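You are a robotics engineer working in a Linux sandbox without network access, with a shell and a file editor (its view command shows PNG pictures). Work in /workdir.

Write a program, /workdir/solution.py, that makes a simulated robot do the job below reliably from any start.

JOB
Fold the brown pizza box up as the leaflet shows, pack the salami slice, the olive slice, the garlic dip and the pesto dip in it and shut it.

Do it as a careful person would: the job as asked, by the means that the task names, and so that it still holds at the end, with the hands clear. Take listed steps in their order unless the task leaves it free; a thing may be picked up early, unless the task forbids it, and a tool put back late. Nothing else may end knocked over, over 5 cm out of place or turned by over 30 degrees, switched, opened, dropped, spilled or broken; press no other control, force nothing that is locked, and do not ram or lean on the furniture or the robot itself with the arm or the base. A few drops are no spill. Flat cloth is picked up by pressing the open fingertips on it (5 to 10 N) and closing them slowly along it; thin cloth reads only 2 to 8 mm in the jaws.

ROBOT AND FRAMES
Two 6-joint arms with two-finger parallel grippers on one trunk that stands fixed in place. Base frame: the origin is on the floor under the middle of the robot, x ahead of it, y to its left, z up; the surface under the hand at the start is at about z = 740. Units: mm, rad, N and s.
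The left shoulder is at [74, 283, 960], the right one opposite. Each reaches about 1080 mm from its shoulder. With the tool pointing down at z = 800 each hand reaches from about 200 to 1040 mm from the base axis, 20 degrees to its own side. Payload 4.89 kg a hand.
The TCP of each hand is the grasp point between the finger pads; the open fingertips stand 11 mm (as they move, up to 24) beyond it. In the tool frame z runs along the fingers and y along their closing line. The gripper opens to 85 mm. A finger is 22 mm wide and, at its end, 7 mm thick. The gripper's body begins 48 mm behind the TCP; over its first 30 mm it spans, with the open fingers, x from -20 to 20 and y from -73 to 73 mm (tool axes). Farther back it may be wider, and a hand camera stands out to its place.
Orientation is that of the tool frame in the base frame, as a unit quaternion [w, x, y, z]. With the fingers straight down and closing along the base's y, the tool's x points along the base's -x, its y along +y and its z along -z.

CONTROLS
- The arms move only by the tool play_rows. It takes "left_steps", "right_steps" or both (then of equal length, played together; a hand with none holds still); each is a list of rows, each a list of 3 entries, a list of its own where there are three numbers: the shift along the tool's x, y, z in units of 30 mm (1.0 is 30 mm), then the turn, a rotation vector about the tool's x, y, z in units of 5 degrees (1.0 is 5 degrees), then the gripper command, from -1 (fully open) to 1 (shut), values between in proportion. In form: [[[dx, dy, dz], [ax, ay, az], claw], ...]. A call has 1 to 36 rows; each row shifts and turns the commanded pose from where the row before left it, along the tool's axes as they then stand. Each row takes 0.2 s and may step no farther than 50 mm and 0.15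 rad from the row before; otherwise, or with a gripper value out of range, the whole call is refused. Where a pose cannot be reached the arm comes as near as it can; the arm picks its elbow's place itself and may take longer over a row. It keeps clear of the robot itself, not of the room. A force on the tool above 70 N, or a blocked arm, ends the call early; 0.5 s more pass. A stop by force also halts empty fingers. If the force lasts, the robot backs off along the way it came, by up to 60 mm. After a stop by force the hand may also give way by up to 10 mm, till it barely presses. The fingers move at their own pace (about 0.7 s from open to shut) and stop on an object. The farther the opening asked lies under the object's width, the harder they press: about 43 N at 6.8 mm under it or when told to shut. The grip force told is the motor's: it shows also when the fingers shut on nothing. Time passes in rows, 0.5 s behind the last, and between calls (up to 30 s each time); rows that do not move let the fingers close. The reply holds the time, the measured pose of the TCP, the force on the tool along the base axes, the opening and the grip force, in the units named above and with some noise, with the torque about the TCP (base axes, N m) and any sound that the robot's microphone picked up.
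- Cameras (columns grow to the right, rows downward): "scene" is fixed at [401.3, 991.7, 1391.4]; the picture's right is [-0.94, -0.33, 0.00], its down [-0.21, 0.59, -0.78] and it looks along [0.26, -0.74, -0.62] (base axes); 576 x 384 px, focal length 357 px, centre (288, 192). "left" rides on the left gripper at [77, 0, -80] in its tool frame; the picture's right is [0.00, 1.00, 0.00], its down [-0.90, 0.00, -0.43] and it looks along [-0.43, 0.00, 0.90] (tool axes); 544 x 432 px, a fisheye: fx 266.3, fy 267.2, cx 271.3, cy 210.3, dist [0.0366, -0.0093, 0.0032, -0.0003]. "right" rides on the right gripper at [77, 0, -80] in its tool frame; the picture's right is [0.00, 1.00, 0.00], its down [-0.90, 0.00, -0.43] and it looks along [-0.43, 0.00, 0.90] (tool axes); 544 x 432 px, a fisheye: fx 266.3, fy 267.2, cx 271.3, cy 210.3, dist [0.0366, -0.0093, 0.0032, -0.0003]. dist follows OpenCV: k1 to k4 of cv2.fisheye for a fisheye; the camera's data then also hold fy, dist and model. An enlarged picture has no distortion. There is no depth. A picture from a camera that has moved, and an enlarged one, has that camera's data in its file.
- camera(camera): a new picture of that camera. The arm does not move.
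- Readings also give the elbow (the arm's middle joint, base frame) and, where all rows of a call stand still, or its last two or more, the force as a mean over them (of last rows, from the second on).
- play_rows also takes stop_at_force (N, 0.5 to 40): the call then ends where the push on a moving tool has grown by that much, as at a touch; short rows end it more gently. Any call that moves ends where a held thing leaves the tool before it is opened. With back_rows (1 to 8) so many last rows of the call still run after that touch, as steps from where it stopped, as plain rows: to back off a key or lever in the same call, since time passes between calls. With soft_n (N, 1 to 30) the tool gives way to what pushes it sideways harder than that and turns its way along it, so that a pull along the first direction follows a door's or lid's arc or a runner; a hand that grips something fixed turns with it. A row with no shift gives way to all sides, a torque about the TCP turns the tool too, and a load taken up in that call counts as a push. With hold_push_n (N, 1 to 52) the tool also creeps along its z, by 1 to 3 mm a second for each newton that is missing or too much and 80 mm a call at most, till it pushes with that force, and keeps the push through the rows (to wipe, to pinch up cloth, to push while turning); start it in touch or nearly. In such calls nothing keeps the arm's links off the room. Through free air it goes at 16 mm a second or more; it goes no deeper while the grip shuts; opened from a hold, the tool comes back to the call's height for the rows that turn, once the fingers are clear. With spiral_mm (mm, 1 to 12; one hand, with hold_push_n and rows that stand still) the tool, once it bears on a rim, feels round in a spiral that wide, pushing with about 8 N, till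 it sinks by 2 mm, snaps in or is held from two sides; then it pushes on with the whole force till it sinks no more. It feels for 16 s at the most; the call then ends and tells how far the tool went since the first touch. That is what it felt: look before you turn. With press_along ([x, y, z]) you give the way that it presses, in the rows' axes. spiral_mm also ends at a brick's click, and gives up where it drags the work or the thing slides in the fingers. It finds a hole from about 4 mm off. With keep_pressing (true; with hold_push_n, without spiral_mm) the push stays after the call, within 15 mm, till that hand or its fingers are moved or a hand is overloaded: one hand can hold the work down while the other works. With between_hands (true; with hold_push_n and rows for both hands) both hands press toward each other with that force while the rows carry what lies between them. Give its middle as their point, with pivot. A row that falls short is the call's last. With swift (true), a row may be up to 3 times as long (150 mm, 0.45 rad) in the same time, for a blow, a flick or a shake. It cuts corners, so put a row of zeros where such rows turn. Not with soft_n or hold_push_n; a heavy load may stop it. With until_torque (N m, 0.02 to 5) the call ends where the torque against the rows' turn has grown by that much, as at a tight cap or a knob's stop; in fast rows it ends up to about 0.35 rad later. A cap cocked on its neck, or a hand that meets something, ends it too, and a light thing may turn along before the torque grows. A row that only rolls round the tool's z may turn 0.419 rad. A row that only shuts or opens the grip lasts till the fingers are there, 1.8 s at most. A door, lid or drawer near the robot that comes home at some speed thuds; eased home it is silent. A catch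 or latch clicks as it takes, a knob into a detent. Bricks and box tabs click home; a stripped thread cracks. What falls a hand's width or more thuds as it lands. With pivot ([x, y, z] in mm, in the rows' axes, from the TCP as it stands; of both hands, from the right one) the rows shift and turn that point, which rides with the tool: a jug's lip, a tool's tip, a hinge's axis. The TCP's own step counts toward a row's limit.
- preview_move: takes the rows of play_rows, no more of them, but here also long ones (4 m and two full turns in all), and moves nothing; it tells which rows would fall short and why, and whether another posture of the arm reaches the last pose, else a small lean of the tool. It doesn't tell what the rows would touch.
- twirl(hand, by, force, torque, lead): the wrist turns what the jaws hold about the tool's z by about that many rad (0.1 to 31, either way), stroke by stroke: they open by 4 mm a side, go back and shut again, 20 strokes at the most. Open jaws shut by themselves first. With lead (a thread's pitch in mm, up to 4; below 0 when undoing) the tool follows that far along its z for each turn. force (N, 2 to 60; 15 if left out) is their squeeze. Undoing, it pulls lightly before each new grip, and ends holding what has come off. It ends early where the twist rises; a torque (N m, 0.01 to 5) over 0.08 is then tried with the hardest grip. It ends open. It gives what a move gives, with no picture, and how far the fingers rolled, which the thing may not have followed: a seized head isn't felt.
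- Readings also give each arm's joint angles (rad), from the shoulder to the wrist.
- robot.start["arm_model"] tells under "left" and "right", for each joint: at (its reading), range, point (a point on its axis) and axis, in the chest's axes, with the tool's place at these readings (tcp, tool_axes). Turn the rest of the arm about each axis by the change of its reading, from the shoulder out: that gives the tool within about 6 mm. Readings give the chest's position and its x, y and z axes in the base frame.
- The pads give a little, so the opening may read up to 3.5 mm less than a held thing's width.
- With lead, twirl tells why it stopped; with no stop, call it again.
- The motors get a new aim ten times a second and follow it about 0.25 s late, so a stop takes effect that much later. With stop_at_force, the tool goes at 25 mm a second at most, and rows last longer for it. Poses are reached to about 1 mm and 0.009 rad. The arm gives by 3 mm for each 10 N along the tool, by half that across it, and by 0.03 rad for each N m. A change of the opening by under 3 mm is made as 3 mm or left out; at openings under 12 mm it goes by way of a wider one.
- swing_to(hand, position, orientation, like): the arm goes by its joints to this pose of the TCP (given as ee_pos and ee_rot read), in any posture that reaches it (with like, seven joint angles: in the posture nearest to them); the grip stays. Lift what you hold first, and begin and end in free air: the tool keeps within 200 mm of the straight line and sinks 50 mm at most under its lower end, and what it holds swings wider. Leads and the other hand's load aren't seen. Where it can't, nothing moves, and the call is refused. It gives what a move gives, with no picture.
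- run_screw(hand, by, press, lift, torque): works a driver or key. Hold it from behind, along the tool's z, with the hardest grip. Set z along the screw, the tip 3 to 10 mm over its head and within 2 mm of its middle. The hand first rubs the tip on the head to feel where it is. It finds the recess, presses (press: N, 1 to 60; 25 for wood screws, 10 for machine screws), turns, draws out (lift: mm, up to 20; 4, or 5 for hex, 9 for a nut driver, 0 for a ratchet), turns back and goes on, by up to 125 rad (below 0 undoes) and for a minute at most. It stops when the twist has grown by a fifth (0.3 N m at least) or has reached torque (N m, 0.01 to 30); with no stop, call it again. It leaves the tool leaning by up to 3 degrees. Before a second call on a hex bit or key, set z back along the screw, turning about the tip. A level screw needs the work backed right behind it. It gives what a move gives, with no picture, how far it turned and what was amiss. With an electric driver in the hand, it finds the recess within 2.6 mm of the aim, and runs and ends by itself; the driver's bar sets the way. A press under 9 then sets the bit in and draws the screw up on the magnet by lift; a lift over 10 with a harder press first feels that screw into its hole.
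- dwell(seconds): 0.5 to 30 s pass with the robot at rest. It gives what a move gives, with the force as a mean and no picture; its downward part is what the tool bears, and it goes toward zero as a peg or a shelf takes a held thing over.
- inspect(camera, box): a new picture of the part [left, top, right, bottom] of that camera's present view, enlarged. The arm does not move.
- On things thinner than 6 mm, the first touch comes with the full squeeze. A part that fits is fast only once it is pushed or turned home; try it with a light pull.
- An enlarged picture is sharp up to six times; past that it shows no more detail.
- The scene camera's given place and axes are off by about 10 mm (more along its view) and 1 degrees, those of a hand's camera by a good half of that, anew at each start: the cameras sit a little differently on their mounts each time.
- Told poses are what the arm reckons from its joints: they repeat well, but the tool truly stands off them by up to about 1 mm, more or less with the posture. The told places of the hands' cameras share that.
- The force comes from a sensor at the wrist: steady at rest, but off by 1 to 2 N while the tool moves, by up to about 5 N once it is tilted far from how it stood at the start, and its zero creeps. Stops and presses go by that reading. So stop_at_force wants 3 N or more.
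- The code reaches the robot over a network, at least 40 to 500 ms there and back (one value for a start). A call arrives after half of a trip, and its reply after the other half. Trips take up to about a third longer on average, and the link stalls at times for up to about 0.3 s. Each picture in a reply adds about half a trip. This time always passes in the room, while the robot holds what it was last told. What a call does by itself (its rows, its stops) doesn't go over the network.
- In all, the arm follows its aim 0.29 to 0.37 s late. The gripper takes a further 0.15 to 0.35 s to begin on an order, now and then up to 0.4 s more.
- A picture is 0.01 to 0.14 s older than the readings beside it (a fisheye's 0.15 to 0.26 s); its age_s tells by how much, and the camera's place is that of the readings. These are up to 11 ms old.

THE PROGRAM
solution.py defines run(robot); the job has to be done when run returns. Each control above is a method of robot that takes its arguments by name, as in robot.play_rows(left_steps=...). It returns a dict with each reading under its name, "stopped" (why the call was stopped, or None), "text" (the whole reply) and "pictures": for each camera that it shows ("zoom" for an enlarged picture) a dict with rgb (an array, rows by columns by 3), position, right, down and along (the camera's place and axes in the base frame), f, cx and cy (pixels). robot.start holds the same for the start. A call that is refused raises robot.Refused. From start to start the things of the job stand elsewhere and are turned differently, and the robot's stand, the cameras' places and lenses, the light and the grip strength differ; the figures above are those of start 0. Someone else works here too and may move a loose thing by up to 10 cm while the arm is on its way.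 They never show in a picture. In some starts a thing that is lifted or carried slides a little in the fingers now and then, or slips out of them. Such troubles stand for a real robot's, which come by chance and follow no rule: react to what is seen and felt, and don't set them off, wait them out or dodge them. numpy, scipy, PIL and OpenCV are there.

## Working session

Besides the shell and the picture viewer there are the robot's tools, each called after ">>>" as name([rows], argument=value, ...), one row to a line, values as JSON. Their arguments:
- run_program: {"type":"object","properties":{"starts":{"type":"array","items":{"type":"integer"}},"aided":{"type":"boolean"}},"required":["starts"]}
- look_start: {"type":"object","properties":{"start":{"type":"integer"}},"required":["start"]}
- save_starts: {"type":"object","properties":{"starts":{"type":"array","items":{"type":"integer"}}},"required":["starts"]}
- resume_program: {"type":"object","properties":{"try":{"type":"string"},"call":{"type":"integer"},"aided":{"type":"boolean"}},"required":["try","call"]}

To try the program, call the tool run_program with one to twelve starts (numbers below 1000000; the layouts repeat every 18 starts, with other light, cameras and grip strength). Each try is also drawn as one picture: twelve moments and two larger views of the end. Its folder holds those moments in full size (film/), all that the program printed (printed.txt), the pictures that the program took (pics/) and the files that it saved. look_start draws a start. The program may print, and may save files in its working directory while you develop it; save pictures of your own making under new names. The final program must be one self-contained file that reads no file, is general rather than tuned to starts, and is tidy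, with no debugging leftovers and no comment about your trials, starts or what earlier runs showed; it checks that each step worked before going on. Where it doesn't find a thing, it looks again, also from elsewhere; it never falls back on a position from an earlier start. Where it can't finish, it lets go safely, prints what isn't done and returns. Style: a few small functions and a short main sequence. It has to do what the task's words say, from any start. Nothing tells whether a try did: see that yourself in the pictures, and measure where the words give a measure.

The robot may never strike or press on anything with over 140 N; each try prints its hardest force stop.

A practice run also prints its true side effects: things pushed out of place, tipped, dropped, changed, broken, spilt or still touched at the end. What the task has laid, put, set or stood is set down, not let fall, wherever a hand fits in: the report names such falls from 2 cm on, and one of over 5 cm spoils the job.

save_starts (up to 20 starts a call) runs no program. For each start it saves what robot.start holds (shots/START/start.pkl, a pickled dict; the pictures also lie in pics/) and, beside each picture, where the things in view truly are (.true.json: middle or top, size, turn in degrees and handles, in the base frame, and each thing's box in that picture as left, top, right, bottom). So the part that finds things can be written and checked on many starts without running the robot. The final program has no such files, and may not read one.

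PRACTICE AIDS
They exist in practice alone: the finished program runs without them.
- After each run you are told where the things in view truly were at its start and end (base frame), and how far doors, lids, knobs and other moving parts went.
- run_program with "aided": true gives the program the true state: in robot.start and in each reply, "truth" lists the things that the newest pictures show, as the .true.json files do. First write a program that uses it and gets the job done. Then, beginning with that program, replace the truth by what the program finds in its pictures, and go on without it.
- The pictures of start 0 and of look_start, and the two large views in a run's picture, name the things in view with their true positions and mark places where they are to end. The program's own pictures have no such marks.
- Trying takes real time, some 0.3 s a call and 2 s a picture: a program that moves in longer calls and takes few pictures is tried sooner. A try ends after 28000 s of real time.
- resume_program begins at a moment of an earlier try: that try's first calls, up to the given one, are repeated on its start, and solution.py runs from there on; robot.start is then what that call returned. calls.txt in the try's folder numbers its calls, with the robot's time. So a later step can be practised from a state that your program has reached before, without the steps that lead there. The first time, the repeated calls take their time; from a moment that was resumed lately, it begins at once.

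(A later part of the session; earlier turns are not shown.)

View /workdir/dev/sheet_scene0.png

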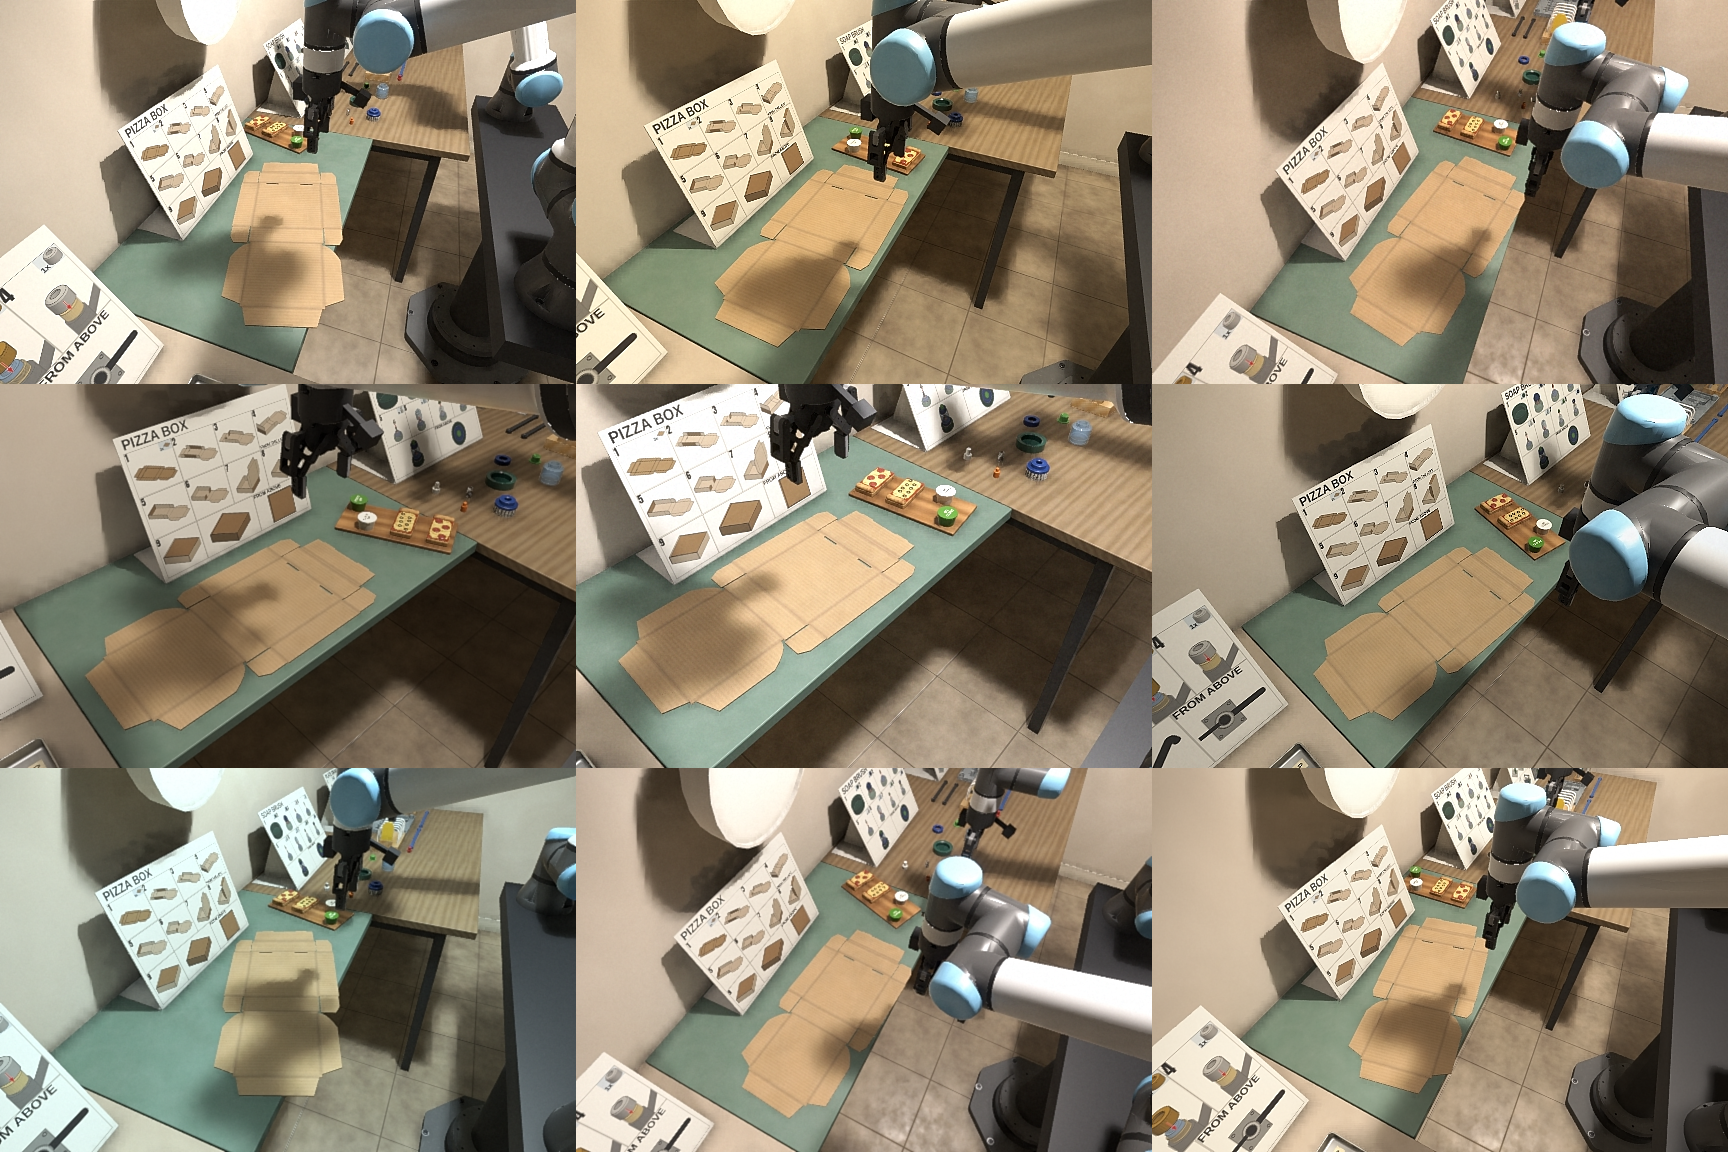

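View /workdir/dev/sheet_scene1.png

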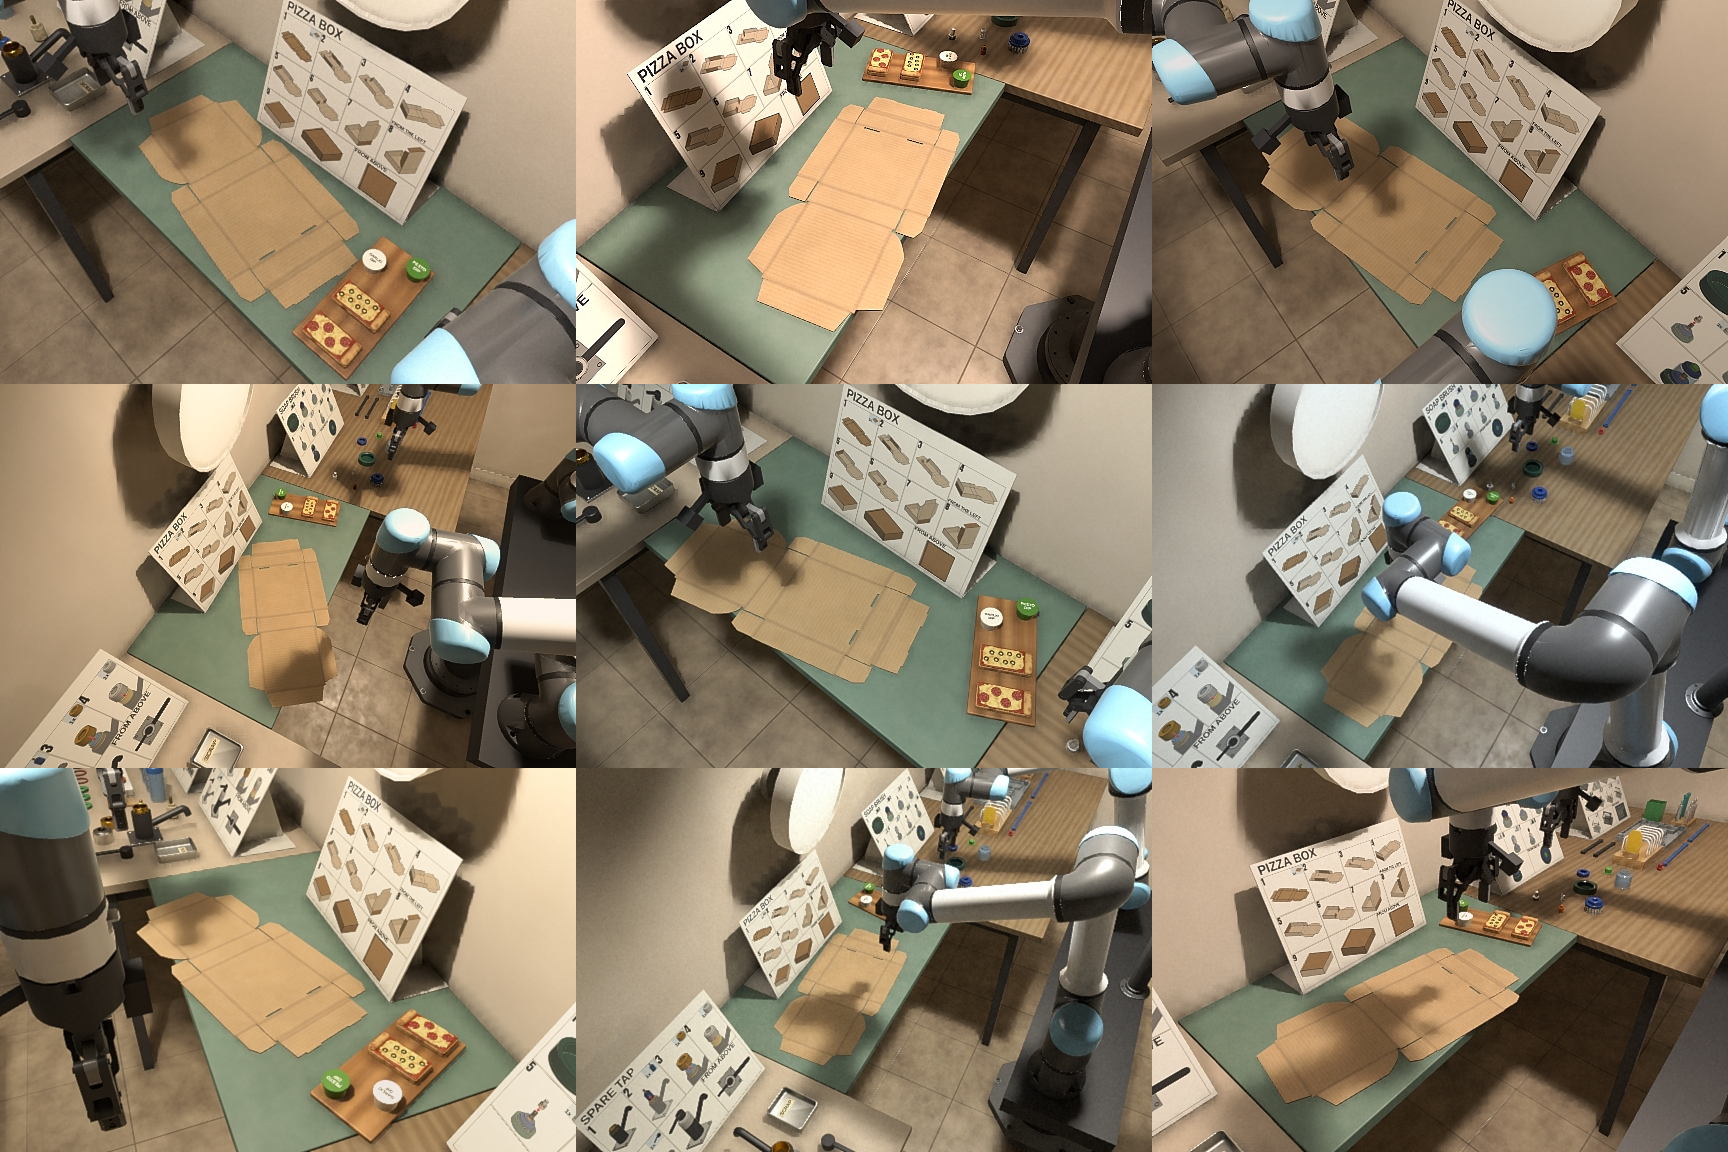

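```bash
cd /workdir; cat > dev/lib0.py <<'E'
import numpy as np, cv2
from scipy.spatial.transform import Rotation as Rot, Slerp
from PIL import Image

def quat_R(q): return Rot.from_quat([q[1],q[2],q[3],q[0]]).as_matrix()
DOWN=np.diag([-1.,1,-1])
def Rx(d): return Rot.from_euler('x',d,degrees=True).as_matrix()
def Ry(d): return Rot.from_euler('y',d,degrees=True).as_matrix()
def Rz(d): return Rot.from_euler('z',d,degrees=True).as_matrix()

class Bot:
    def __init__(s,robot):
        s.r=robot; s.last=robot.start
        s.grip={'left':-1.,'right':-1.}
    def pose(s,h): return np.array(s.last[h+'_ee_pos'],float), quat_R(s.last[h+'_ee_rot'])
    def move(s,h,p,R,grip=None,step=40,**kw):
        p0,R0=s.pose(h); p=np.array(p,float)
        if grip is not None: s.grip[h]=grip
        rv=Rot.from_matrix(R0.T@R).as_rotvec()
        n=int(max(1,np.ceil(np.linalg.norm(p-p0)/step),np.ceil(np.linalg.norm(rv)/0.13)))
        rows=[]
        for i in range(n):
            Ri=R0@Rot.from_rotvec(rv*i/n).as_matrix()
            rows.append([(Ri.T@(p-p0)/n/30).tolist(),(np.degrees(rv)/n/5).tolist(),s.grip[h]])
        s.last=s.r.play_rows(**{h+'_steps':rows},**kw)
        return s.last
E
cat dev/lib0.py > solution.py; cat >> solution.py <<'E'
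def run(robot):
    b=Bot(robot)
    print(robot.start.get('truth'))
    r=b.move('left',[716,260,950],DOWN)
    print(r['text']); print(r['pictures'].keys())
    robot.camera(camera='left')
    r=b.move('left',[780,230,930],Ry(-40)@DOWN)
    print(r['text'])
    robot.camera(camera='left')
    for box in ([0,0,200,160],[100,60,280,200],[260,60,440,200],[100,180,280,320],[260,180,440,320]):
        r=robot.inspect(camera='left',box=box)
    print(r['text'],{k:(v if k!='rgb' else v.shape) for k,v in r['pictures']['zoom'].items()})
    for box in ([110,20,215,110],[200,0,320,90],[125,100,230,200],[210,70,330,170]):
        r=robot.inspect(camera='scene',box=box)
    print(r['truth'])
E
```

```text
(no output)
```

>>> run_program(starts=[3], aided=true)

```text
start 3: the program ran to its end; ended at 6 s after 13 calls; force stops 0; side effects: none; picture: runs/002_start3/film.png
truly, at the start (base frame, mm): brown pizza box middle [716.0, 199.0, 741.0], turned 0.0 degrees; salami slice middle [623.0, -218.0, 760.0], turned -64.0 degrees; brown pizza box inside top [716.0, 200.0, 743.0], turned 0.0 degrees; olive slice middle [696.0, -182.0, 760.0], turned -64.0 degrees; garlic dip middle [755.0, -113.0, 763.0], turned -64.0 degrees; pesto dip middle [822.0, -158.0, 763.0], turned -64.0 degrees; soap valve middle [648.0, -355.0, 752.0], turned -90.0 degrees; bristle head middle [578.0, -425.0, 759.0], turned -90.0 degrees; pump spring middle [678.0, -425.0, 753.0], turned -90.0 degrees; brown pizza box left side middle [599.0, 198.0, 741.0], turned to 0.0 degrees (shut 90.0, open 0.0); pump piston middle [748.0, -380.0, 754.0], turned -90.0 degrees; brown pizza box left front ear middle [600.0, 76.0, 741.0], turned to -0.0 degrees (shut 90.0, open 0.0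); brown pizza box left back ear middle [599.0, 320.0, 741.0], turned to 0.0 degrees (shut 90.0, open 0.0); brown pizza box front wall middle [716.0, 77.0, 741.0], turned to -0.0 degrees (shut 90.0, open 0.0); serving board middle [712.0, -174.0, 745.0], turned -64.0 degrees; brown pizza box back wall middle [716.0, 320.0, 741.0], turned to -0.0 degrees (shut 90.0, open 0.0)
truly, at the end (base frame, mm): brown pizza box middle [716.0, 199.0, 741.0], turned 0.0 degrees; salami slice middle [623.0, -218.0, 760.0], turned -64.0 degrees; brown pizza box inside top [716.0, 200.0, 743.0], turned 0.0 degrees; olive slice middle [696.0, -182.0, 760.0], turned -64.0 degrees; garlic dip middle [755.0, -113.0, 763.0], turned -64.0 degrees; pesto dip middle [822.0, -158.0, 763.0], turned -64.0 degrees; brown pizza box right side middle [832.0, 199.0, 741.0], turned to 0.0 degrees (shut 90.0, open 0.0); brown pizza box right back ear middle [832.0, 320.0, 741.0], turned to 0.0 degrees (shut 90.0, open 0.0); brown pizza box back wall middle [716.0, 320.0, 741.0], turned to -0.0 degrees (shut 90.0, open 0.0); leaflet middle [971.0, 132.0, 885.0], turned -89.0 degrees; brown pizza box right front ear middle [833.0, 76.0, 741.0], turned to -0.0 degrees (shut 90.0, open 0.0); brown pizza box front wall middle [716.0, 77.0, 741.0], turned to -0.0 degrees (shut 90.0, open 0.0); brown pizza box left side middle [599.0, 198.0, 741.0], turned to 0.0 degrees (shut 90.0, open 0.0); brown pizza box wall top middle [716.0, 49.0, 741.0], turned to -0.0 degrees (shut 90.0, open 0.0); brown pizza box left back ear middle [599.0, 320.0, 741.0], turned to 0.0 degrees (shut 90.0, open 0.0); brown pizza box right lid wing middle [822.0, 441.0, 741.0], turned to 0.0 degrees (shut 90.0, open 0.0)
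truly, parts that move: brown pizza box left side turns from 90 (shut) to 0 (open) degrees: 0 at the start, 0 to 0 on the way, 0 at the end; brown pizza box left front ear turns from 90 (shut) to 0 (open) degrees: -0 at the start, -0 to -0 on the way, -0 at the end; brown pizza box left back ear turns from 90 (shut) to 0 (open) degrees: 0 at the start, 0 to 0 on the way, 0 at the end; brown pizza box front wall turns from 90 (shut) to 0 (open) degrees: -0 at the start, -0 to -0 on the way, -0 at the end; brown pizza box back wall turns from 90 (shut) to 0 (open) degrees: -0 at the start, -0 to -0 on the way, -0 at the end; brown pizza box right back ear turns from 90 (shut) to 0 (open) degrees: 0 at the start, 0 to 0 on the way, 0 at the end; brown pizza box right side turns from 90 (shut) to 0 (open) degrees: 0 at the start, 0 to 0 on the way, 0 at the end; brown pizza box lid turns from 90 (shut) to 0 (open) degrees: 0 at the start, 0 to 0 on the way, 0 at the end
'name': 'brown pizza box inside', 'top': [716.0, 200.0, 743.0], 'size': [156.0, 156.0], 'yaw': 0.0}, {'name': 'olive slice', 'centre': [696.0, -182.0, 760.0], 'size': [100.0, 50.0, 21.0], 'yaw': -64.0, 'tilt': 0, 'foot_top_z': [750.0, 771.0]}, {'name': 'garlic dip', 'centre': [755.0, -113.0, 763.0], 'size': [44.0, 44.0, 27.0], 'yaw': -64.0, 'tilt': 0, 'foot_top_z': [750.0, 777.0]}, {'name': 'pesto dip', 'centre': [822.0, -158.0, 763.0], 'size': [44.0, 44.0, 27.0], 'yaw': -64.0, 'tilt': 0, 'foot_top_z': [750.0, 777.0]}, {'name': 'brown pizza box right side', 'centre': [832.0, 199.0, 741.0], 'moves': 'turns', 'axis': [0.0, -1.0, 0.0], 'pivot': [807.0, 199.0, 741.0], 'now': 0.0, 'shut_open': [90.0, 0.0]}, {'name': 'brown pizza box right back ear', 'centre': [832.0, 320.0, 741.0], 'handles': [[828.0, 342.0, 741.0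]], 'moves': 'turns', 'axis': [1.0, 0.0, 0.0], 'pivot': [833.0, 292.0, 741.0], 'now': 0.0, 'shut_open': [90.0, 0.0]}, {'name': 'brown pizza box back wall', 'centre': [716.0, 320.0, 741.0], 'moves': 'turns', 'axis': [1.0, 0.0, 0.0], 'pivot': [716.0, 295.0, 741.0], 'now': -0.0, 'shut_open': [90.0, 0.0]}, {'name': 'leaflet', 'centre': [971.0, 132.0, 885.0], 'size': [420.0, 136.0, 290.0], 'yaw': -89.0, 'tilt': 0, 'foot_top_z': [740.0, 1030.0]}, {'name': 'brown pizza box right front ear', 'centre': [833.0, 76.0, 741.0], 'handles': [[828.0, 54.0, 741.0]], 'moves': 'turns', 'axis': [-1.0, 0.0, 0.0], 'pivot': [833.0, 106.0, 741.0], 'now': -0.0, 'shut_open': [90.0, 0.0]}, {'name': 'brown pizza box front wall', 'centre': [716.0, 77.0, 741.0], 'moves': 'turns', 'axis': [-1.0, 0.0, 0.0], 'pivot': [716.0, 102.0, 741.0], 'now': -0.0, 'shut_open': [90.0, 0.0]}, {'name': 'brown pizza box left side', 'centre': [599.0, 198.0, 741.0], 'moves': 'turns', 'axis': [0.0, 1.0, 0.0], 'pivot': [624.0, 198.0, 741.0], 'now': 0.0, 'shut_open': [90.0, 0.0]}, {'name': 'brown pizza box wall top', 'centre': [716.0, 49.0, 741.0], 'moves': 'turns', 'axis': [-1.0, 0.0, 0.0], 'pivot': [716.0, 52.0, 741.0], 'now': -0.0, 'shut_open': [90.0, 0.0]}, {'name': 'brown pizza box left back ear', 'centre': [599.0, 320.0, 741.0], 'handles': [[609.0, 341.0, 741.0]], 'moves': 'turns', 'axis': [1.0, 0.0, 0.0], 'pivot': [598.0, 292.0, 741.0], 'now': 0.0, 'shut_open': [90.0, 0.0]}, {'name': 'brown pizza box right lid wing', 'centre': [822.0, 441.0, 741.0], 'handles': [[836.0, 452.0, 741.0]], 'moves': 'turns', 'axis': [0.0, -1.0, 0.0], 'pivot': [802.0, 437.0, 741.0], 'now': 0.0, 'shut_open': [90.0, 0.0]}]
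```

```bash
cd /workdir; ls -la runs/002_start3 runs/002_start3/pics; cat runs/002_start3/calls.txt | cut -c1-200; cut -c1-400 runs/002_start3/printed.txt
```

```text
runs/002_start3:
total 1088
drwxr-xr-x 4 agent agent    4096 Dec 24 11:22 .
drwxr-xr-x 3 agent agent    4096 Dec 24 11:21 ..
-rw-r--r-- 1 agent agent     214 Jan  1  1970 calls.txt
drwxr-xr-x 2 agent agent    4096 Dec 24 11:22 film
-rw-r--r-- 1 agent agent 1080075 Jan  1  1970 film.png
drwxr-xr-x 2 agent agent    4096 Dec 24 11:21 pics
-rw-r--r-- 1 agent agent    7193 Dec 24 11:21 printed.txt
-rw-r--r-- 1 agent agent    1837 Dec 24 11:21 solution.py

runs/002_start3/pics:
total 4460
drwxr-xr-x 2 agent agent   4096 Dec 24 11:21 .
drwxr-xr-x 4 agent agent   4096 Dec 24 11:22 ..
-rw-r--r-- 1 agent agent    268 Jan  1  1970 000_left.json
-rw-r--r-- 1 agent agent 323388 Jan  1  1970 000_left.png
-rw-r--r-- 1 agent agent    271 Jan  1  1970 000_right.json
-rw-r--r-- 1 agent agent 343838 Jan  1  1970 000_right.png
-rw-r--r-- 1 agent agent    197 Jan  1  1970 000_scene.json
-rw-r--r-- 1 agent agent 304046 Jan  1  1970 000_scene.png
-rw-r--r-- 1 agent agent    272 Jan  1  1970 002_left.json
-rw-r--r-- 1 agent agent 312127 Jan  1  1970 002_left.png
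-rw-r--r-- 1 agent agent    269 Jan  1  1970 004_left.json
-rw-r--r-- 1 agent agent 316572 Jan  1  1970 004_left.png
-rw-r--r-- 1 agent agent    190 Jan  1  1970 005_zoom.json
-rw-r--r-- 1 agent agent 371544 Jan  1  1970 005_zoom.png
-rw-r--r-- 1 agent agent    190 Jan  1  1970 006_zoom.json
-rw-r--r-- 1 agent agent 360223 Jan  1  1970 006_zoom.png
-rw-r--r-- 1 agent agent    191 Jan  1  1970 007_zoom.json
-rw-r--r-- 1 agent agent 350749 Jan  1  1970 007_zoom.png
-rw-r--r-- 1 agent agent    192 Jan  1  1970 008_zoom.json
-rw-r--r-- 1 agent agent 388462 Jan  1  1970 008_zoom.png
-rw-r--r-- 1 agent agent    191 Jan  1  1970 009_zoom.json
-rw-r--r-- 1 agent agent 375214 Jan  1  1970 009_zoom.png
-rw-r--r-- 1 agent agent    198 Jan  1  1970 010_zoom.json
-rw-r--r-- 1 agent agent 261307 Jan  1  1970 010_zoom.png
-rw-r--r-- 1 agent agent    198 Jan  1  1970 012_zoom.json
-rw-r--r-- 1 agent agent 254790 Jan  1  1970 012_zoom.png
-rw-r--r-- 1 agent agent    197 Jan  1  1970 013_zoom.json
-rw-r--r-- 1 agent agent 263576 Jan  1  1970 013_zoom.png
-rw-r--r-- 1 agent agent    198 Jan  1  1970 014_zoom.json
-rw-r--r-- 1 agent agent 250661 Jan  1  1970 014_zoom.png
1 1.5 s play_rows
2 1.6 s camera
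3 3.7 s play_rows
4 3.9 s camera
5 4.1 s inspect
6 4.2 s inspect
7 4.5 s inspect
8 4.7 s inspect
9 4.8 s inspect
10 5.0 s inspect
11 5.2 s inspect
12 5.4 s inspect
13 5.6 s inspect
[{'name': 'brown pizza box', 'centre': [716.0, 199.0, 741.0], 'size': [183.0, 193.0, 3.0], 'yaw': 0.0, 'tilt': 0, 'foot_top_z': [740.0, 743.0]}, {'name': 'salami slice', 'centre': [623.0, -218.0, 760.0], 'size': [100.0, 50.0, 21.0], 'yaw': -64.0, 'tilt': 0, 'foot_top_z': [750.0, 771.0]}, {'name': 'brown pizza box inside', 'top': [716.0, 200.0, 743.0], 'size': [156.0, 156.0], 'yaw': 0.0}, {'name': 
time: 1.5
left_ee_pos: [716.3, 260.3, 950.6]
left_ee_rot: [-0.002, 0.0, 1.0, -0.001]
left_contact_force: [-0.2, 0.1, 0.4]
left_torque: [-0.02, -0.04, 0.0]
left_opening: 85.0
left_grasp_force: 0.0
left_joint angles: [0.038, 0.485, 0.0, 1.461, 1.943, 1.569, 0.038]
left_elbow: [257.9, 405.0, 1336.2]
right_ee_pos: [634.0, -333.4, 1035.5]
right_ee_rot: [0.001, 0.0, 1.0, 0.0]
right_contact_force: [-0.1, -0.8, 0.4]
right_torque: [0.11, -0.01, 0.01]
right_opening: 85.0
right_grasp_force: 0.1
right_joint angles: [-0.082, 0.202, 0.0, 1.623, 1.827, 1.571, -0.084]
right_elbow: [146.2, -420.0, 1375.9]
left joints allow a turn about the tool's z of: [2.967, -2.967]
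chest position: [-0.2, -0.1, 960.0]
chest axes: [[1.0, 0.0, 0.0002], [0.0, 1.0, 0.0001], [-0.0002, -0.0001, 1.0]]
dict_keys([])
time: 3.7
left_ee_pos: [780.2, 229.6, 929.6]
left_ee_rot: [0.343, -0.001, 0.939, 0.001]
left_contact_force: [-2.2, 1.4, 0.4]
left_torque: [-0.17, -0.15, -0.16]
left_opening: 85.0
left_grasp_force: 0.1
left_joint angles: [0.099, 0.548, 0.0, 1.789, 3.035, 1.637, 0.077]
left_elbow: [280.2, 391.0, 1323.0]
right_ee_pos: [634.2, -333.4, 1035.3]
right_ee_rot: [0.0, 0.0, 1.0, 0.0]
right_contact_force: [-0.2, -0.7, -0.1]
right_torque: [0.12, -0.03, 0.02]
right_opening: 85.0
right_grasp_force: 0.2
right_joint angles: [-0.084, 0.202, 0.0, 1.623, 1.827, 1.571, -0.084]
right_elbow: [146.2, -420.0, 1375.9]
left joints allow a turn about the tool's z of: [3.142, -2.967]
chest position: [0.0, -0.0, 960.0]
chest axes: [[1.0, 0.0, -0.0001], [0.0, 1.0, 0.0], [0.0001, 0.0, 1.0]]
2.51 times; it has an f, cx and cy of its own {'position': array([670. , 229.4, 942.2]), 'right': array([-2.7e-03,  1.0e+00,  6.0e-04]), 'down': array([4.127e-01, 6.000e-04, 9.109e-01]), 'along': array([ 0.9109,  0.0027, -0.4127]), 'f': 668.6, 'cx': 29.6, 'cy': 148.7, 'age_s': 0.199, 'rgb': (544, 544, 3)}
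[{'name': 'brown pizza box', 'centre': [716.0, 199.0, 741.0], 'size': [183.0, 193.0, 3.0], 'yaw': 0.0, 'tilt': 0, 'foot_top_z': [740.0, 743.0]}, {'name': 'salami slice', 'centre': [623.0, -218.0, 760.0], 'size': [100.0, 50.0, 21.0], 'yaw': -64.0, 'tilt': 0, 'foot_top_z': [750.0, 771.0]}, {'name': 'brown pizza box inside', 'top': [716.0, 200.0, 743.0], 'size': [156.0, 156.0], 'yaw': 0.0}, {'name': 
```

```bash
cd /workdir; cat > dev/mont.py <<'E'
import sys
from PIL import Image
def mont(out,files,cols,scale=1.0):
    ims=[Image.open(f).convert('RGB') for f in files]
    ims=[i.resize((int(i.width*scale),int(i.height*scale)),Image.LANCZOS) for i in ims]
    w=max(i.width for i in ims);h=max(i.height for i in ims)
    rows=(len(ims)+cols-1)//cols
    M=Image.new('RGB',(w*cols,h*rows))
    for k,i in enumerate(ims): M.paste(i,((k%cols)*w,(k//cols)*h))
    M.save(out)
if __name__=='__main__': mont(sys.argv[1],sys.argv[4:],int(sys.argv[2]),float(sys.argv[3]))
E
cd runs/002_start3/pics; python3 ../../../dev/mont.py /workdir/dev/m.png 3 1 002_left.png 004_left.png 006_zoom.png 007_zoom.png 008_zoom.png 009_zoom.png; python3 ../../../dev/mont.py /workdir/dev/m2.png 2 1 010_zoom.png 012_zoom.png 013_zoom.png 014_zoom.png
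```

```text
(no output)
```

View /workdir/dev/m.png

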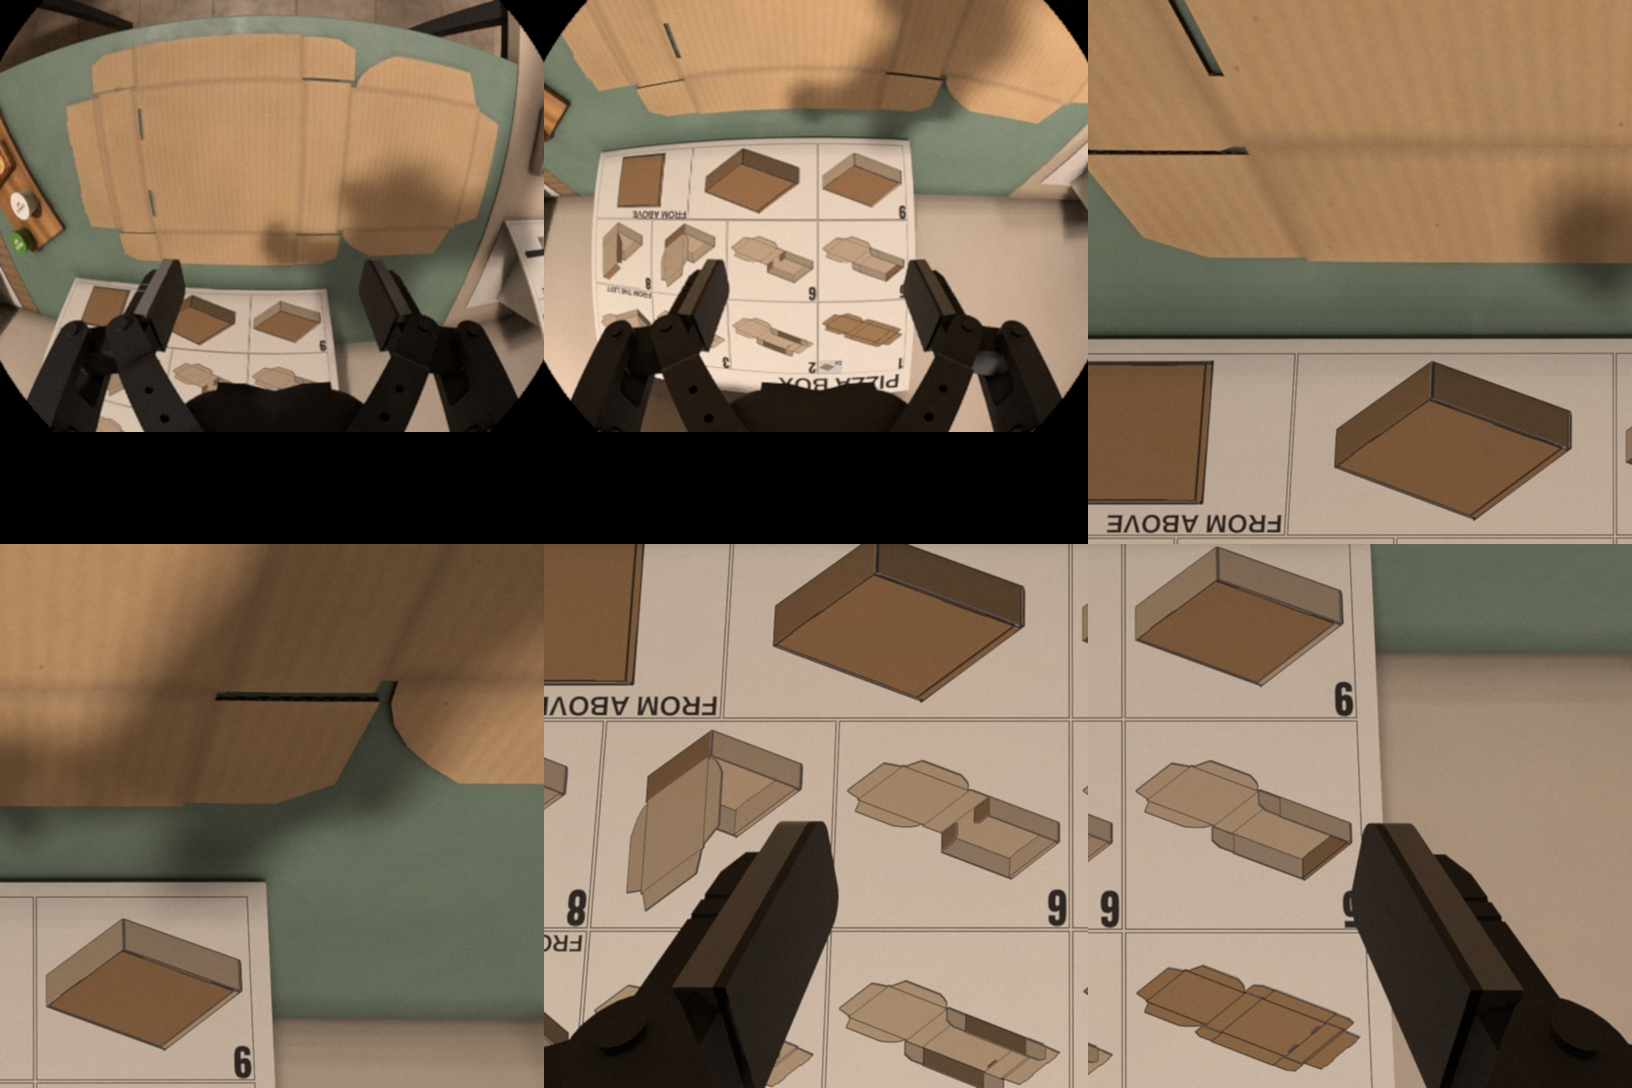

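View /workdir/dev/m2.png

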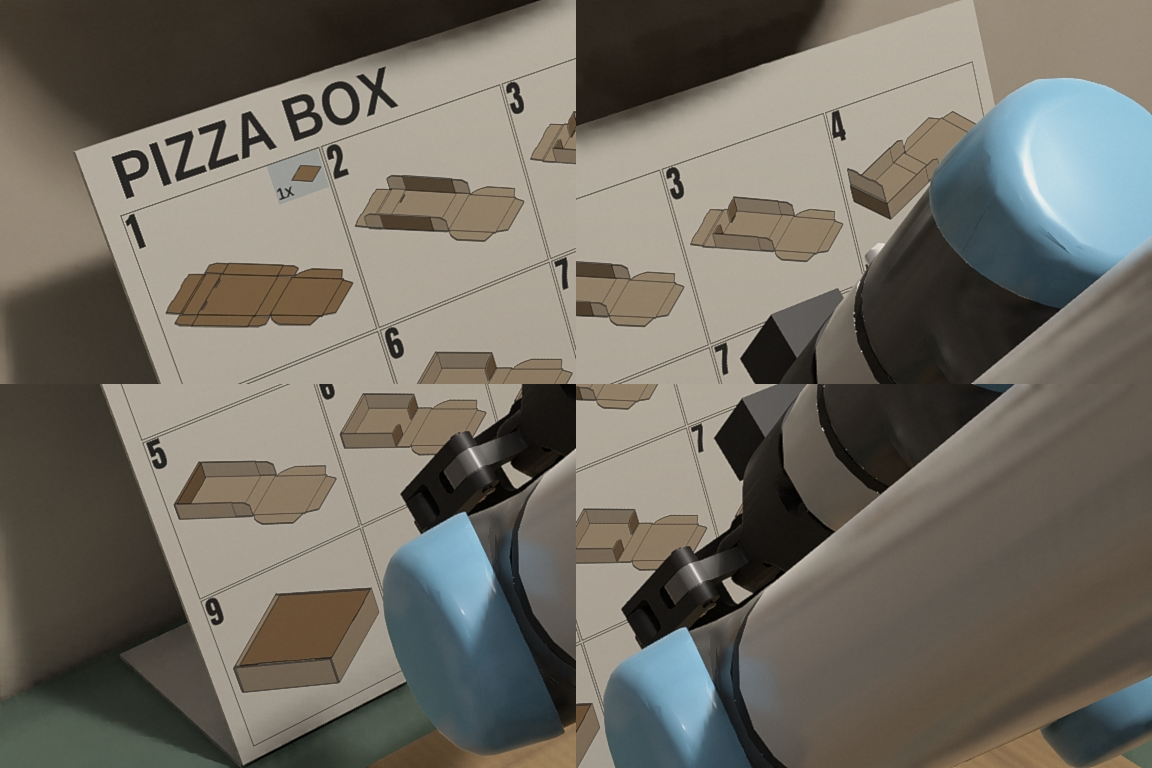

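```bash
cd /workdir; cat dev/lib0.py > solution.py; cat >> solution.py <<'E'
import pickle
def proj(pic,P):
    d=np.array(P,float)-pic['position']; v=np.array([d@pic['right'],d@pic['down'],d@pic['along']])
    if pic.get('model')=='fisheye':
        r=np.hypot(v[0],v[1]); th=np.arctan2(r,v[2]); k=pic['dist']
        t=th*(1+k[0]*th**2+k[1]*th**4+k[2]*th**6+k[3]*th**8)
        return np.array([pic['cx']+pic['f']*t*v[0]/r,pic['cy']+pic['fy']*t*v[1]/r])
    return np.array([pic['cx']+pic['f']*v[0]/v[2],pic['cy']+pic['f']*v[1]/v[2]])
def run(robot):
    b=Bot(robot)
    T={}
    for y in (130,260,390,520):
        r=b.move('left',[690,y,900],Ry(22)@DOWN)
        r=robot.camera(camera='left')
        for t in r['truth']: T[t['name']]=t
        r=robot.inspect(camera='left',box=[140,90,400,300])
    for n,t in T.items():
        if 'pizza' in n: print({k:v for k,v in t.items() if k!='box'})
    b.move('left',[700,260,950],DOWN)
    for y in (250,130,20):
      for z in (990,):
        r=b.move('left',[770,y,z],Ry(-42)@DOWN)
        pic=robot.camera(camera='left')['pictures']['left']
        for zz,xx in ((935,965),(865,940)):
            u=proj(pic,[xx,y,zz]); print(u)
            robot.inspect(camera='left',box=[int(u[0]-85),int(u[1]-55),int(u[0]+85),int(u[1]+55)])
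E
```

```text
(no output)
```

>>> run_program(starts=[3], aided=true)

```text
start 3: the program ran to its end; ended at 17 s after 25 calls; force stops 0; side effects: none; picture: runs/003_start3/film.png
truly, at the start (base frame, mm): brown pizza box middle [716.0, 199.0, 741.0], turned 0.0 degrees; salami slice middle [623.0, -218.0, 760.0], turned -64.0 degrees; brown pizza box inside top [716.0, 200.0, 743.0], turned 0.0 degrees; olive slice middle [696.0, -182.0, 760.0], turned -64.0 degrees; garlic dip middle [755.0, -113.0, 763.0], turned -64.0 degrees; pesto dip middle [822.0, -158.0, 763.0], turned -64.0 degrees; soap valve middle [648.0, -355.0, 752.0], turned -90.0 degrees; bristle head middle [578.0, -425.0, 759.0], turned -90.0 degrees; pump spring middle [678.0, -425.0, 753.0], turned -90.0 degrees; brown pizza box left side middle [599.0, 198.0, 741.0], turned to 0.0 degrees (shut 90.0, open 0.0); pump piston middle [748.0, -380.0, 754.0], turned -90.0 degrees; brown pizza box left front ear middle [600.0, 76.0, 741.0], turned to -0.0 degrees (shut 90.0, open 0.0); brown pizza box left back ear middle [599.0, 320.0, 741.0], turned to 0.0 degrees (shut 90.0, open 0.0); brown pizza box front wall middle [716.0, 77.0, 741.0], turned to -0.0 degrees (shut 90.0, open 0.0); serving board middle [712.0, -174.0, 745.0], turned -64.0 degrees; brown pizza box back wall middle [716.0, 320.0, 741.0], turned to -0.0 degrees (shut 90.0, open 0.0)
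truly, at the end (base frame, mm): brown pizza box middle [716.0, 199.0, 741.0], turned 0.0 degrees; salami slice middle [623.0, -218.0, 760.0], turned -64.0 degrees; brown pizza box inside top [716.0, 200.0, 743.0], turned 0.0 degrees; olive slice middle [696.0, -182.0, 760.0], turned -64.0 degrees; garlic dip middle [755.0, -113.0, 763.0], turned -64.0 degrees; pesto dip middle [822.0, -158.0, 763.0], turned -64.0 degrees; brown pizza box inner wall middle [716.0, 21.0, 741.0], turned to 0.0 degrees (shut 90.0, open 0.0); brown pizza box wall top middle [716.0, 49.0, 741.0], turned to -0.0 degrees (shut 90.0, open 0.0); brown pizza box front wall middle [716.0, 77.0, 741.0], turned to -0.0 degrees (shut 90.0, open 0.0); brown pizza box right front ear middle [833.0, 76.0, 741.0], turned to -0.0 degrees (shut 90.0, open 0.0); leaflet middle [971.0, 132.0, 885.0], turned -89.0 degrees; soap valve middle [648.0, -355.0, 752.0], turned -90.0 degrees; bristle head middle [578.0, -425.0, 759.0], turned -90.0 degrees; pump spring middle [678.0, -425.0, 753.0], turned -90.0 degrees; brown pizza box left front ear middle [600.0, 76.0, 741.0], turned to -0.0 degrees (shut 90.0, open 0.0); pump piston middle [748.0, -380.0, 754.0], turned -90.0 degrees
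truly, parts that move: brown pizza box left side turns from 90 (shut) to 0 (open) degrees: 0 at the start, 0 to 0 on the way, 0 at the end; brown pizza box left front ear turns from 90 (shut) to 0 (open) degrees: -0 at the start, -0 to -0 on the way, -0 at the end; brown pizza box left back ear turns from 90 (shut) to 0 (open) degrees: 0 at the start, 0 to 0 on the way, 0 at the end; brown pizza box front wall turns from 90 (shut) to 0 (open) degrees: -0 at the start, -0 to -0 on the way, -0 at the end; brown pizza box back wall turns from 90 (shut) to 0 (open) degrees: -0 at the start, -0 to -0 on the way, -0 at the end; brown pizza box wall top turns from 90 (shut) to 0 (open) degrees: -0 at the start, -0 to -0 on the way, -0 at the end; brown pizza box inner wall turns from 90 (shut) to 0 (open) degrees: 0 at the start, 0 to 0 on the way, 0 at the end; brown pizza box right front ear turns from 90 (shut) to 0 (open) degrees: -0 at the start, -0 to -0 on the way, -0 at the end
'now': -0.0, 'shut_open': [90.0, 0.0]}
{'name': 'brown pizza box inner wall', 'centre': [716.0, 21.0, 741.0], 'handles': [[716.0, 4.0, 741.0]], 'moves': 'turns', 'axis': [-1.0, 0.0, 0.0], 'pivot': [716.0, 45.0, 741.0], 'now': 0.0, 'shut_open': [90.0, 0.0]}
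{'name': 'brown pizza box left side', 'centre': [599.0, 198.0, 741.0], 'moves': 'turns', 'axis': [0.0, 1.0, 0.0], 'pivot': [624.0, 198.0, 741.0], 'now': 0.0, 'shut_open': [90.0, 0.0]}
{'name': 'brown pizza box right front ear', 'centre': [833.0, 76.0, 741.0], 'handles': [[828.0, 54.0, 741.0]], 'moves': 'turns', 'axis': [-1.0, 0.0, 0.0], 'pivot': [833.0, 106.0, 741.0], 'now': -0.0, 'shut_open': [90.0, 0.0]}
{'name': 'brown pizza box right side', 'centre': [832.0, 199.0, 741.0], 'moves': 'turns', 'axis': [0.0, -1.0, 0.0], 'pivot': [807.0, 199.0, 741.0], 'now': 0.0, 'shut_open': [90.0, 0.0]}
{'name': 'brown pizza box back wall', 'centre': [716.0, 320.0, 741.0], 'moves': 'turns', 'axis': [1.0, 0.0, 0.0], 'pivot': [716.0, 295.0, 741.0], 'now': -0.0, 'shut_open': [90.0, 0.0]}
{'name': 'brown pizza box left back ear', 'centre': [599.0, 320.0, 741.0], 'handles': [[609.0, 341.0, 741.0]], 'moves': 'turns', 'axis': [1.0, 0.0, 0.0], 'pivot': [598.0, 292.0, 741.0], 'now': 0.0, 'shut_open': [90.0, 0.0]}
{'name': 'brown pizza box right back ear', 'centre': [832.0, 320.0, 741.0], 'handles': [[828.0, 342.0, 741.0]], 'moves': 'turns', 'axis': [1.0, 0.0, 0.0], 'pivot': [833.0, 292.0, 741.0], 'now': 0.0, 'shut_open': [90.0, 0.0]}
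{'name': 'brown pizza box lid', 'centre': [715.0, 437.0, 741.0], 'moves': 'turns', 'axis': [1.0, 0.0, 0.0], 'pivot': [715.0, 345.0, 741.0], 'now': 0.0, 'shut_open': [90.0, 0.0]}
{'name': 'brown pizza box left lid wing', 'centre': [609.0, 440.0, 741.0], 'handles': [[594.0, 451.0, 741.0]], 'moves': 'turns', 'axis': [0.0, 1.0, 0.0], 'pivot': [628.0, 437.0, 741.0], 'now': 0.0, 'shut_open': [90.0, 0.0]}
{'name': 'brown pizza box right lid wing', 'centre': [822.0, 441.0, 741.0], 'handles': [[836.0, 452.0, 741.0]], 'moves': 'turns', 'axis': [0.0, -1.0, 0.0], 'pivot': [802.0, 437.0, 741.0], 'now': 0.0, 'shut_open': [90.0, 0.0]}
{'name': 'brown pizza box lid flap', 'centre': [715.0, 549.0, 741.0], 'handles': [[715.0, 562.0, 741.0]], 'moves': 'turns', 'axis': [1.0, 0.0, 0.0], 'pivot': [715.0, 528.0, 741.0], 'now': 0.0, 'shut_open': [90.0, 0.0]}
[271.4772781 260.1853688]
[271.61006558 196.2571731 ]
[272.11523975 259.72100636]
[272.21926451 195.75411451]
[271.71937194 260.83803863]
[271.80235648 196.97407292]
```

```bash
cd /workdir/runs/003_start3; head -5 printed.txt; ls pics | grep png | tr '\n' ' '; cd pics; python3 - <<'E'
import glob
from PIL import Image
z=sorted(glob.glob('*zoom.png'))
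ims=[Image.open(f).rotate(180) for f in z[4:]]
w,h=ims[0].size; print(w,h,len(ims))
M=Image.new('RGB',(w*3,h*2))
for k,i in enumerate(ims): M.paste(i,((k//2)*w,(k%2)*h))
M.save('/workdir/dev/m.png')
E
```

```text
{'name': 'brown pizza box', 'centre': [716.0, 199.0, 741.0], 'size': [183.0, 193.0, 3.0], 'yaw': 0.0, 'tilt': 0, 'foot_top_z': [740.0, 743.0]}
{'name': 'brown pizza box inside', 'top': [716.0, 200.0, 743.0], 'size': [156.0, 156.0], 'yaw': 0.0}
{'name': 'brown pizza box front wall', 'centre': [716.0, 77.0, 741.0], 'moves': 'turns', 'axis': [-1.0, 0.0, 0.0], 'pivot': [716.0, 102.0, 741.0], 'now': -0.0, 'shut_open': [90.0, 0.0]}
{'name': 'brown pizza box wall top', 'centre': [716.0, 49.0, 741.0], 'moves': 'turns', 'axis': [-1.0, 0.0, 0.0], 'pivot': [716.0, 52.0, 741.0], 'now': -0.0, 'shut_open': [90.0, 0.0]}
{'name': 'brown pizza box left front ear', 'centre': [600.0, 76.0, 741.0], 'handles': [[610.0, 53.0, 741.0]], 'moves': 'turns', 'axis': [-1.0, 0.0, 0.0], 'pivot': [599.0, 105.0, 741.0], 'now': -0.0, 'shut_open': [90.0, 0.0]}
000_left.png 000_right.png 000_scene.png 002_left.png 003_zoom.png 005_left.png 006_zoom.png 009_left.png 010_zoom.png 012_left.png 013_zoom.png 017_left.png 018_zoom.png 019_zoom.png 021_left.png 022_zoom.png 023_zoom.png 025_left.png 026_zoom.png 027_zoom.png 544 544 6
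```

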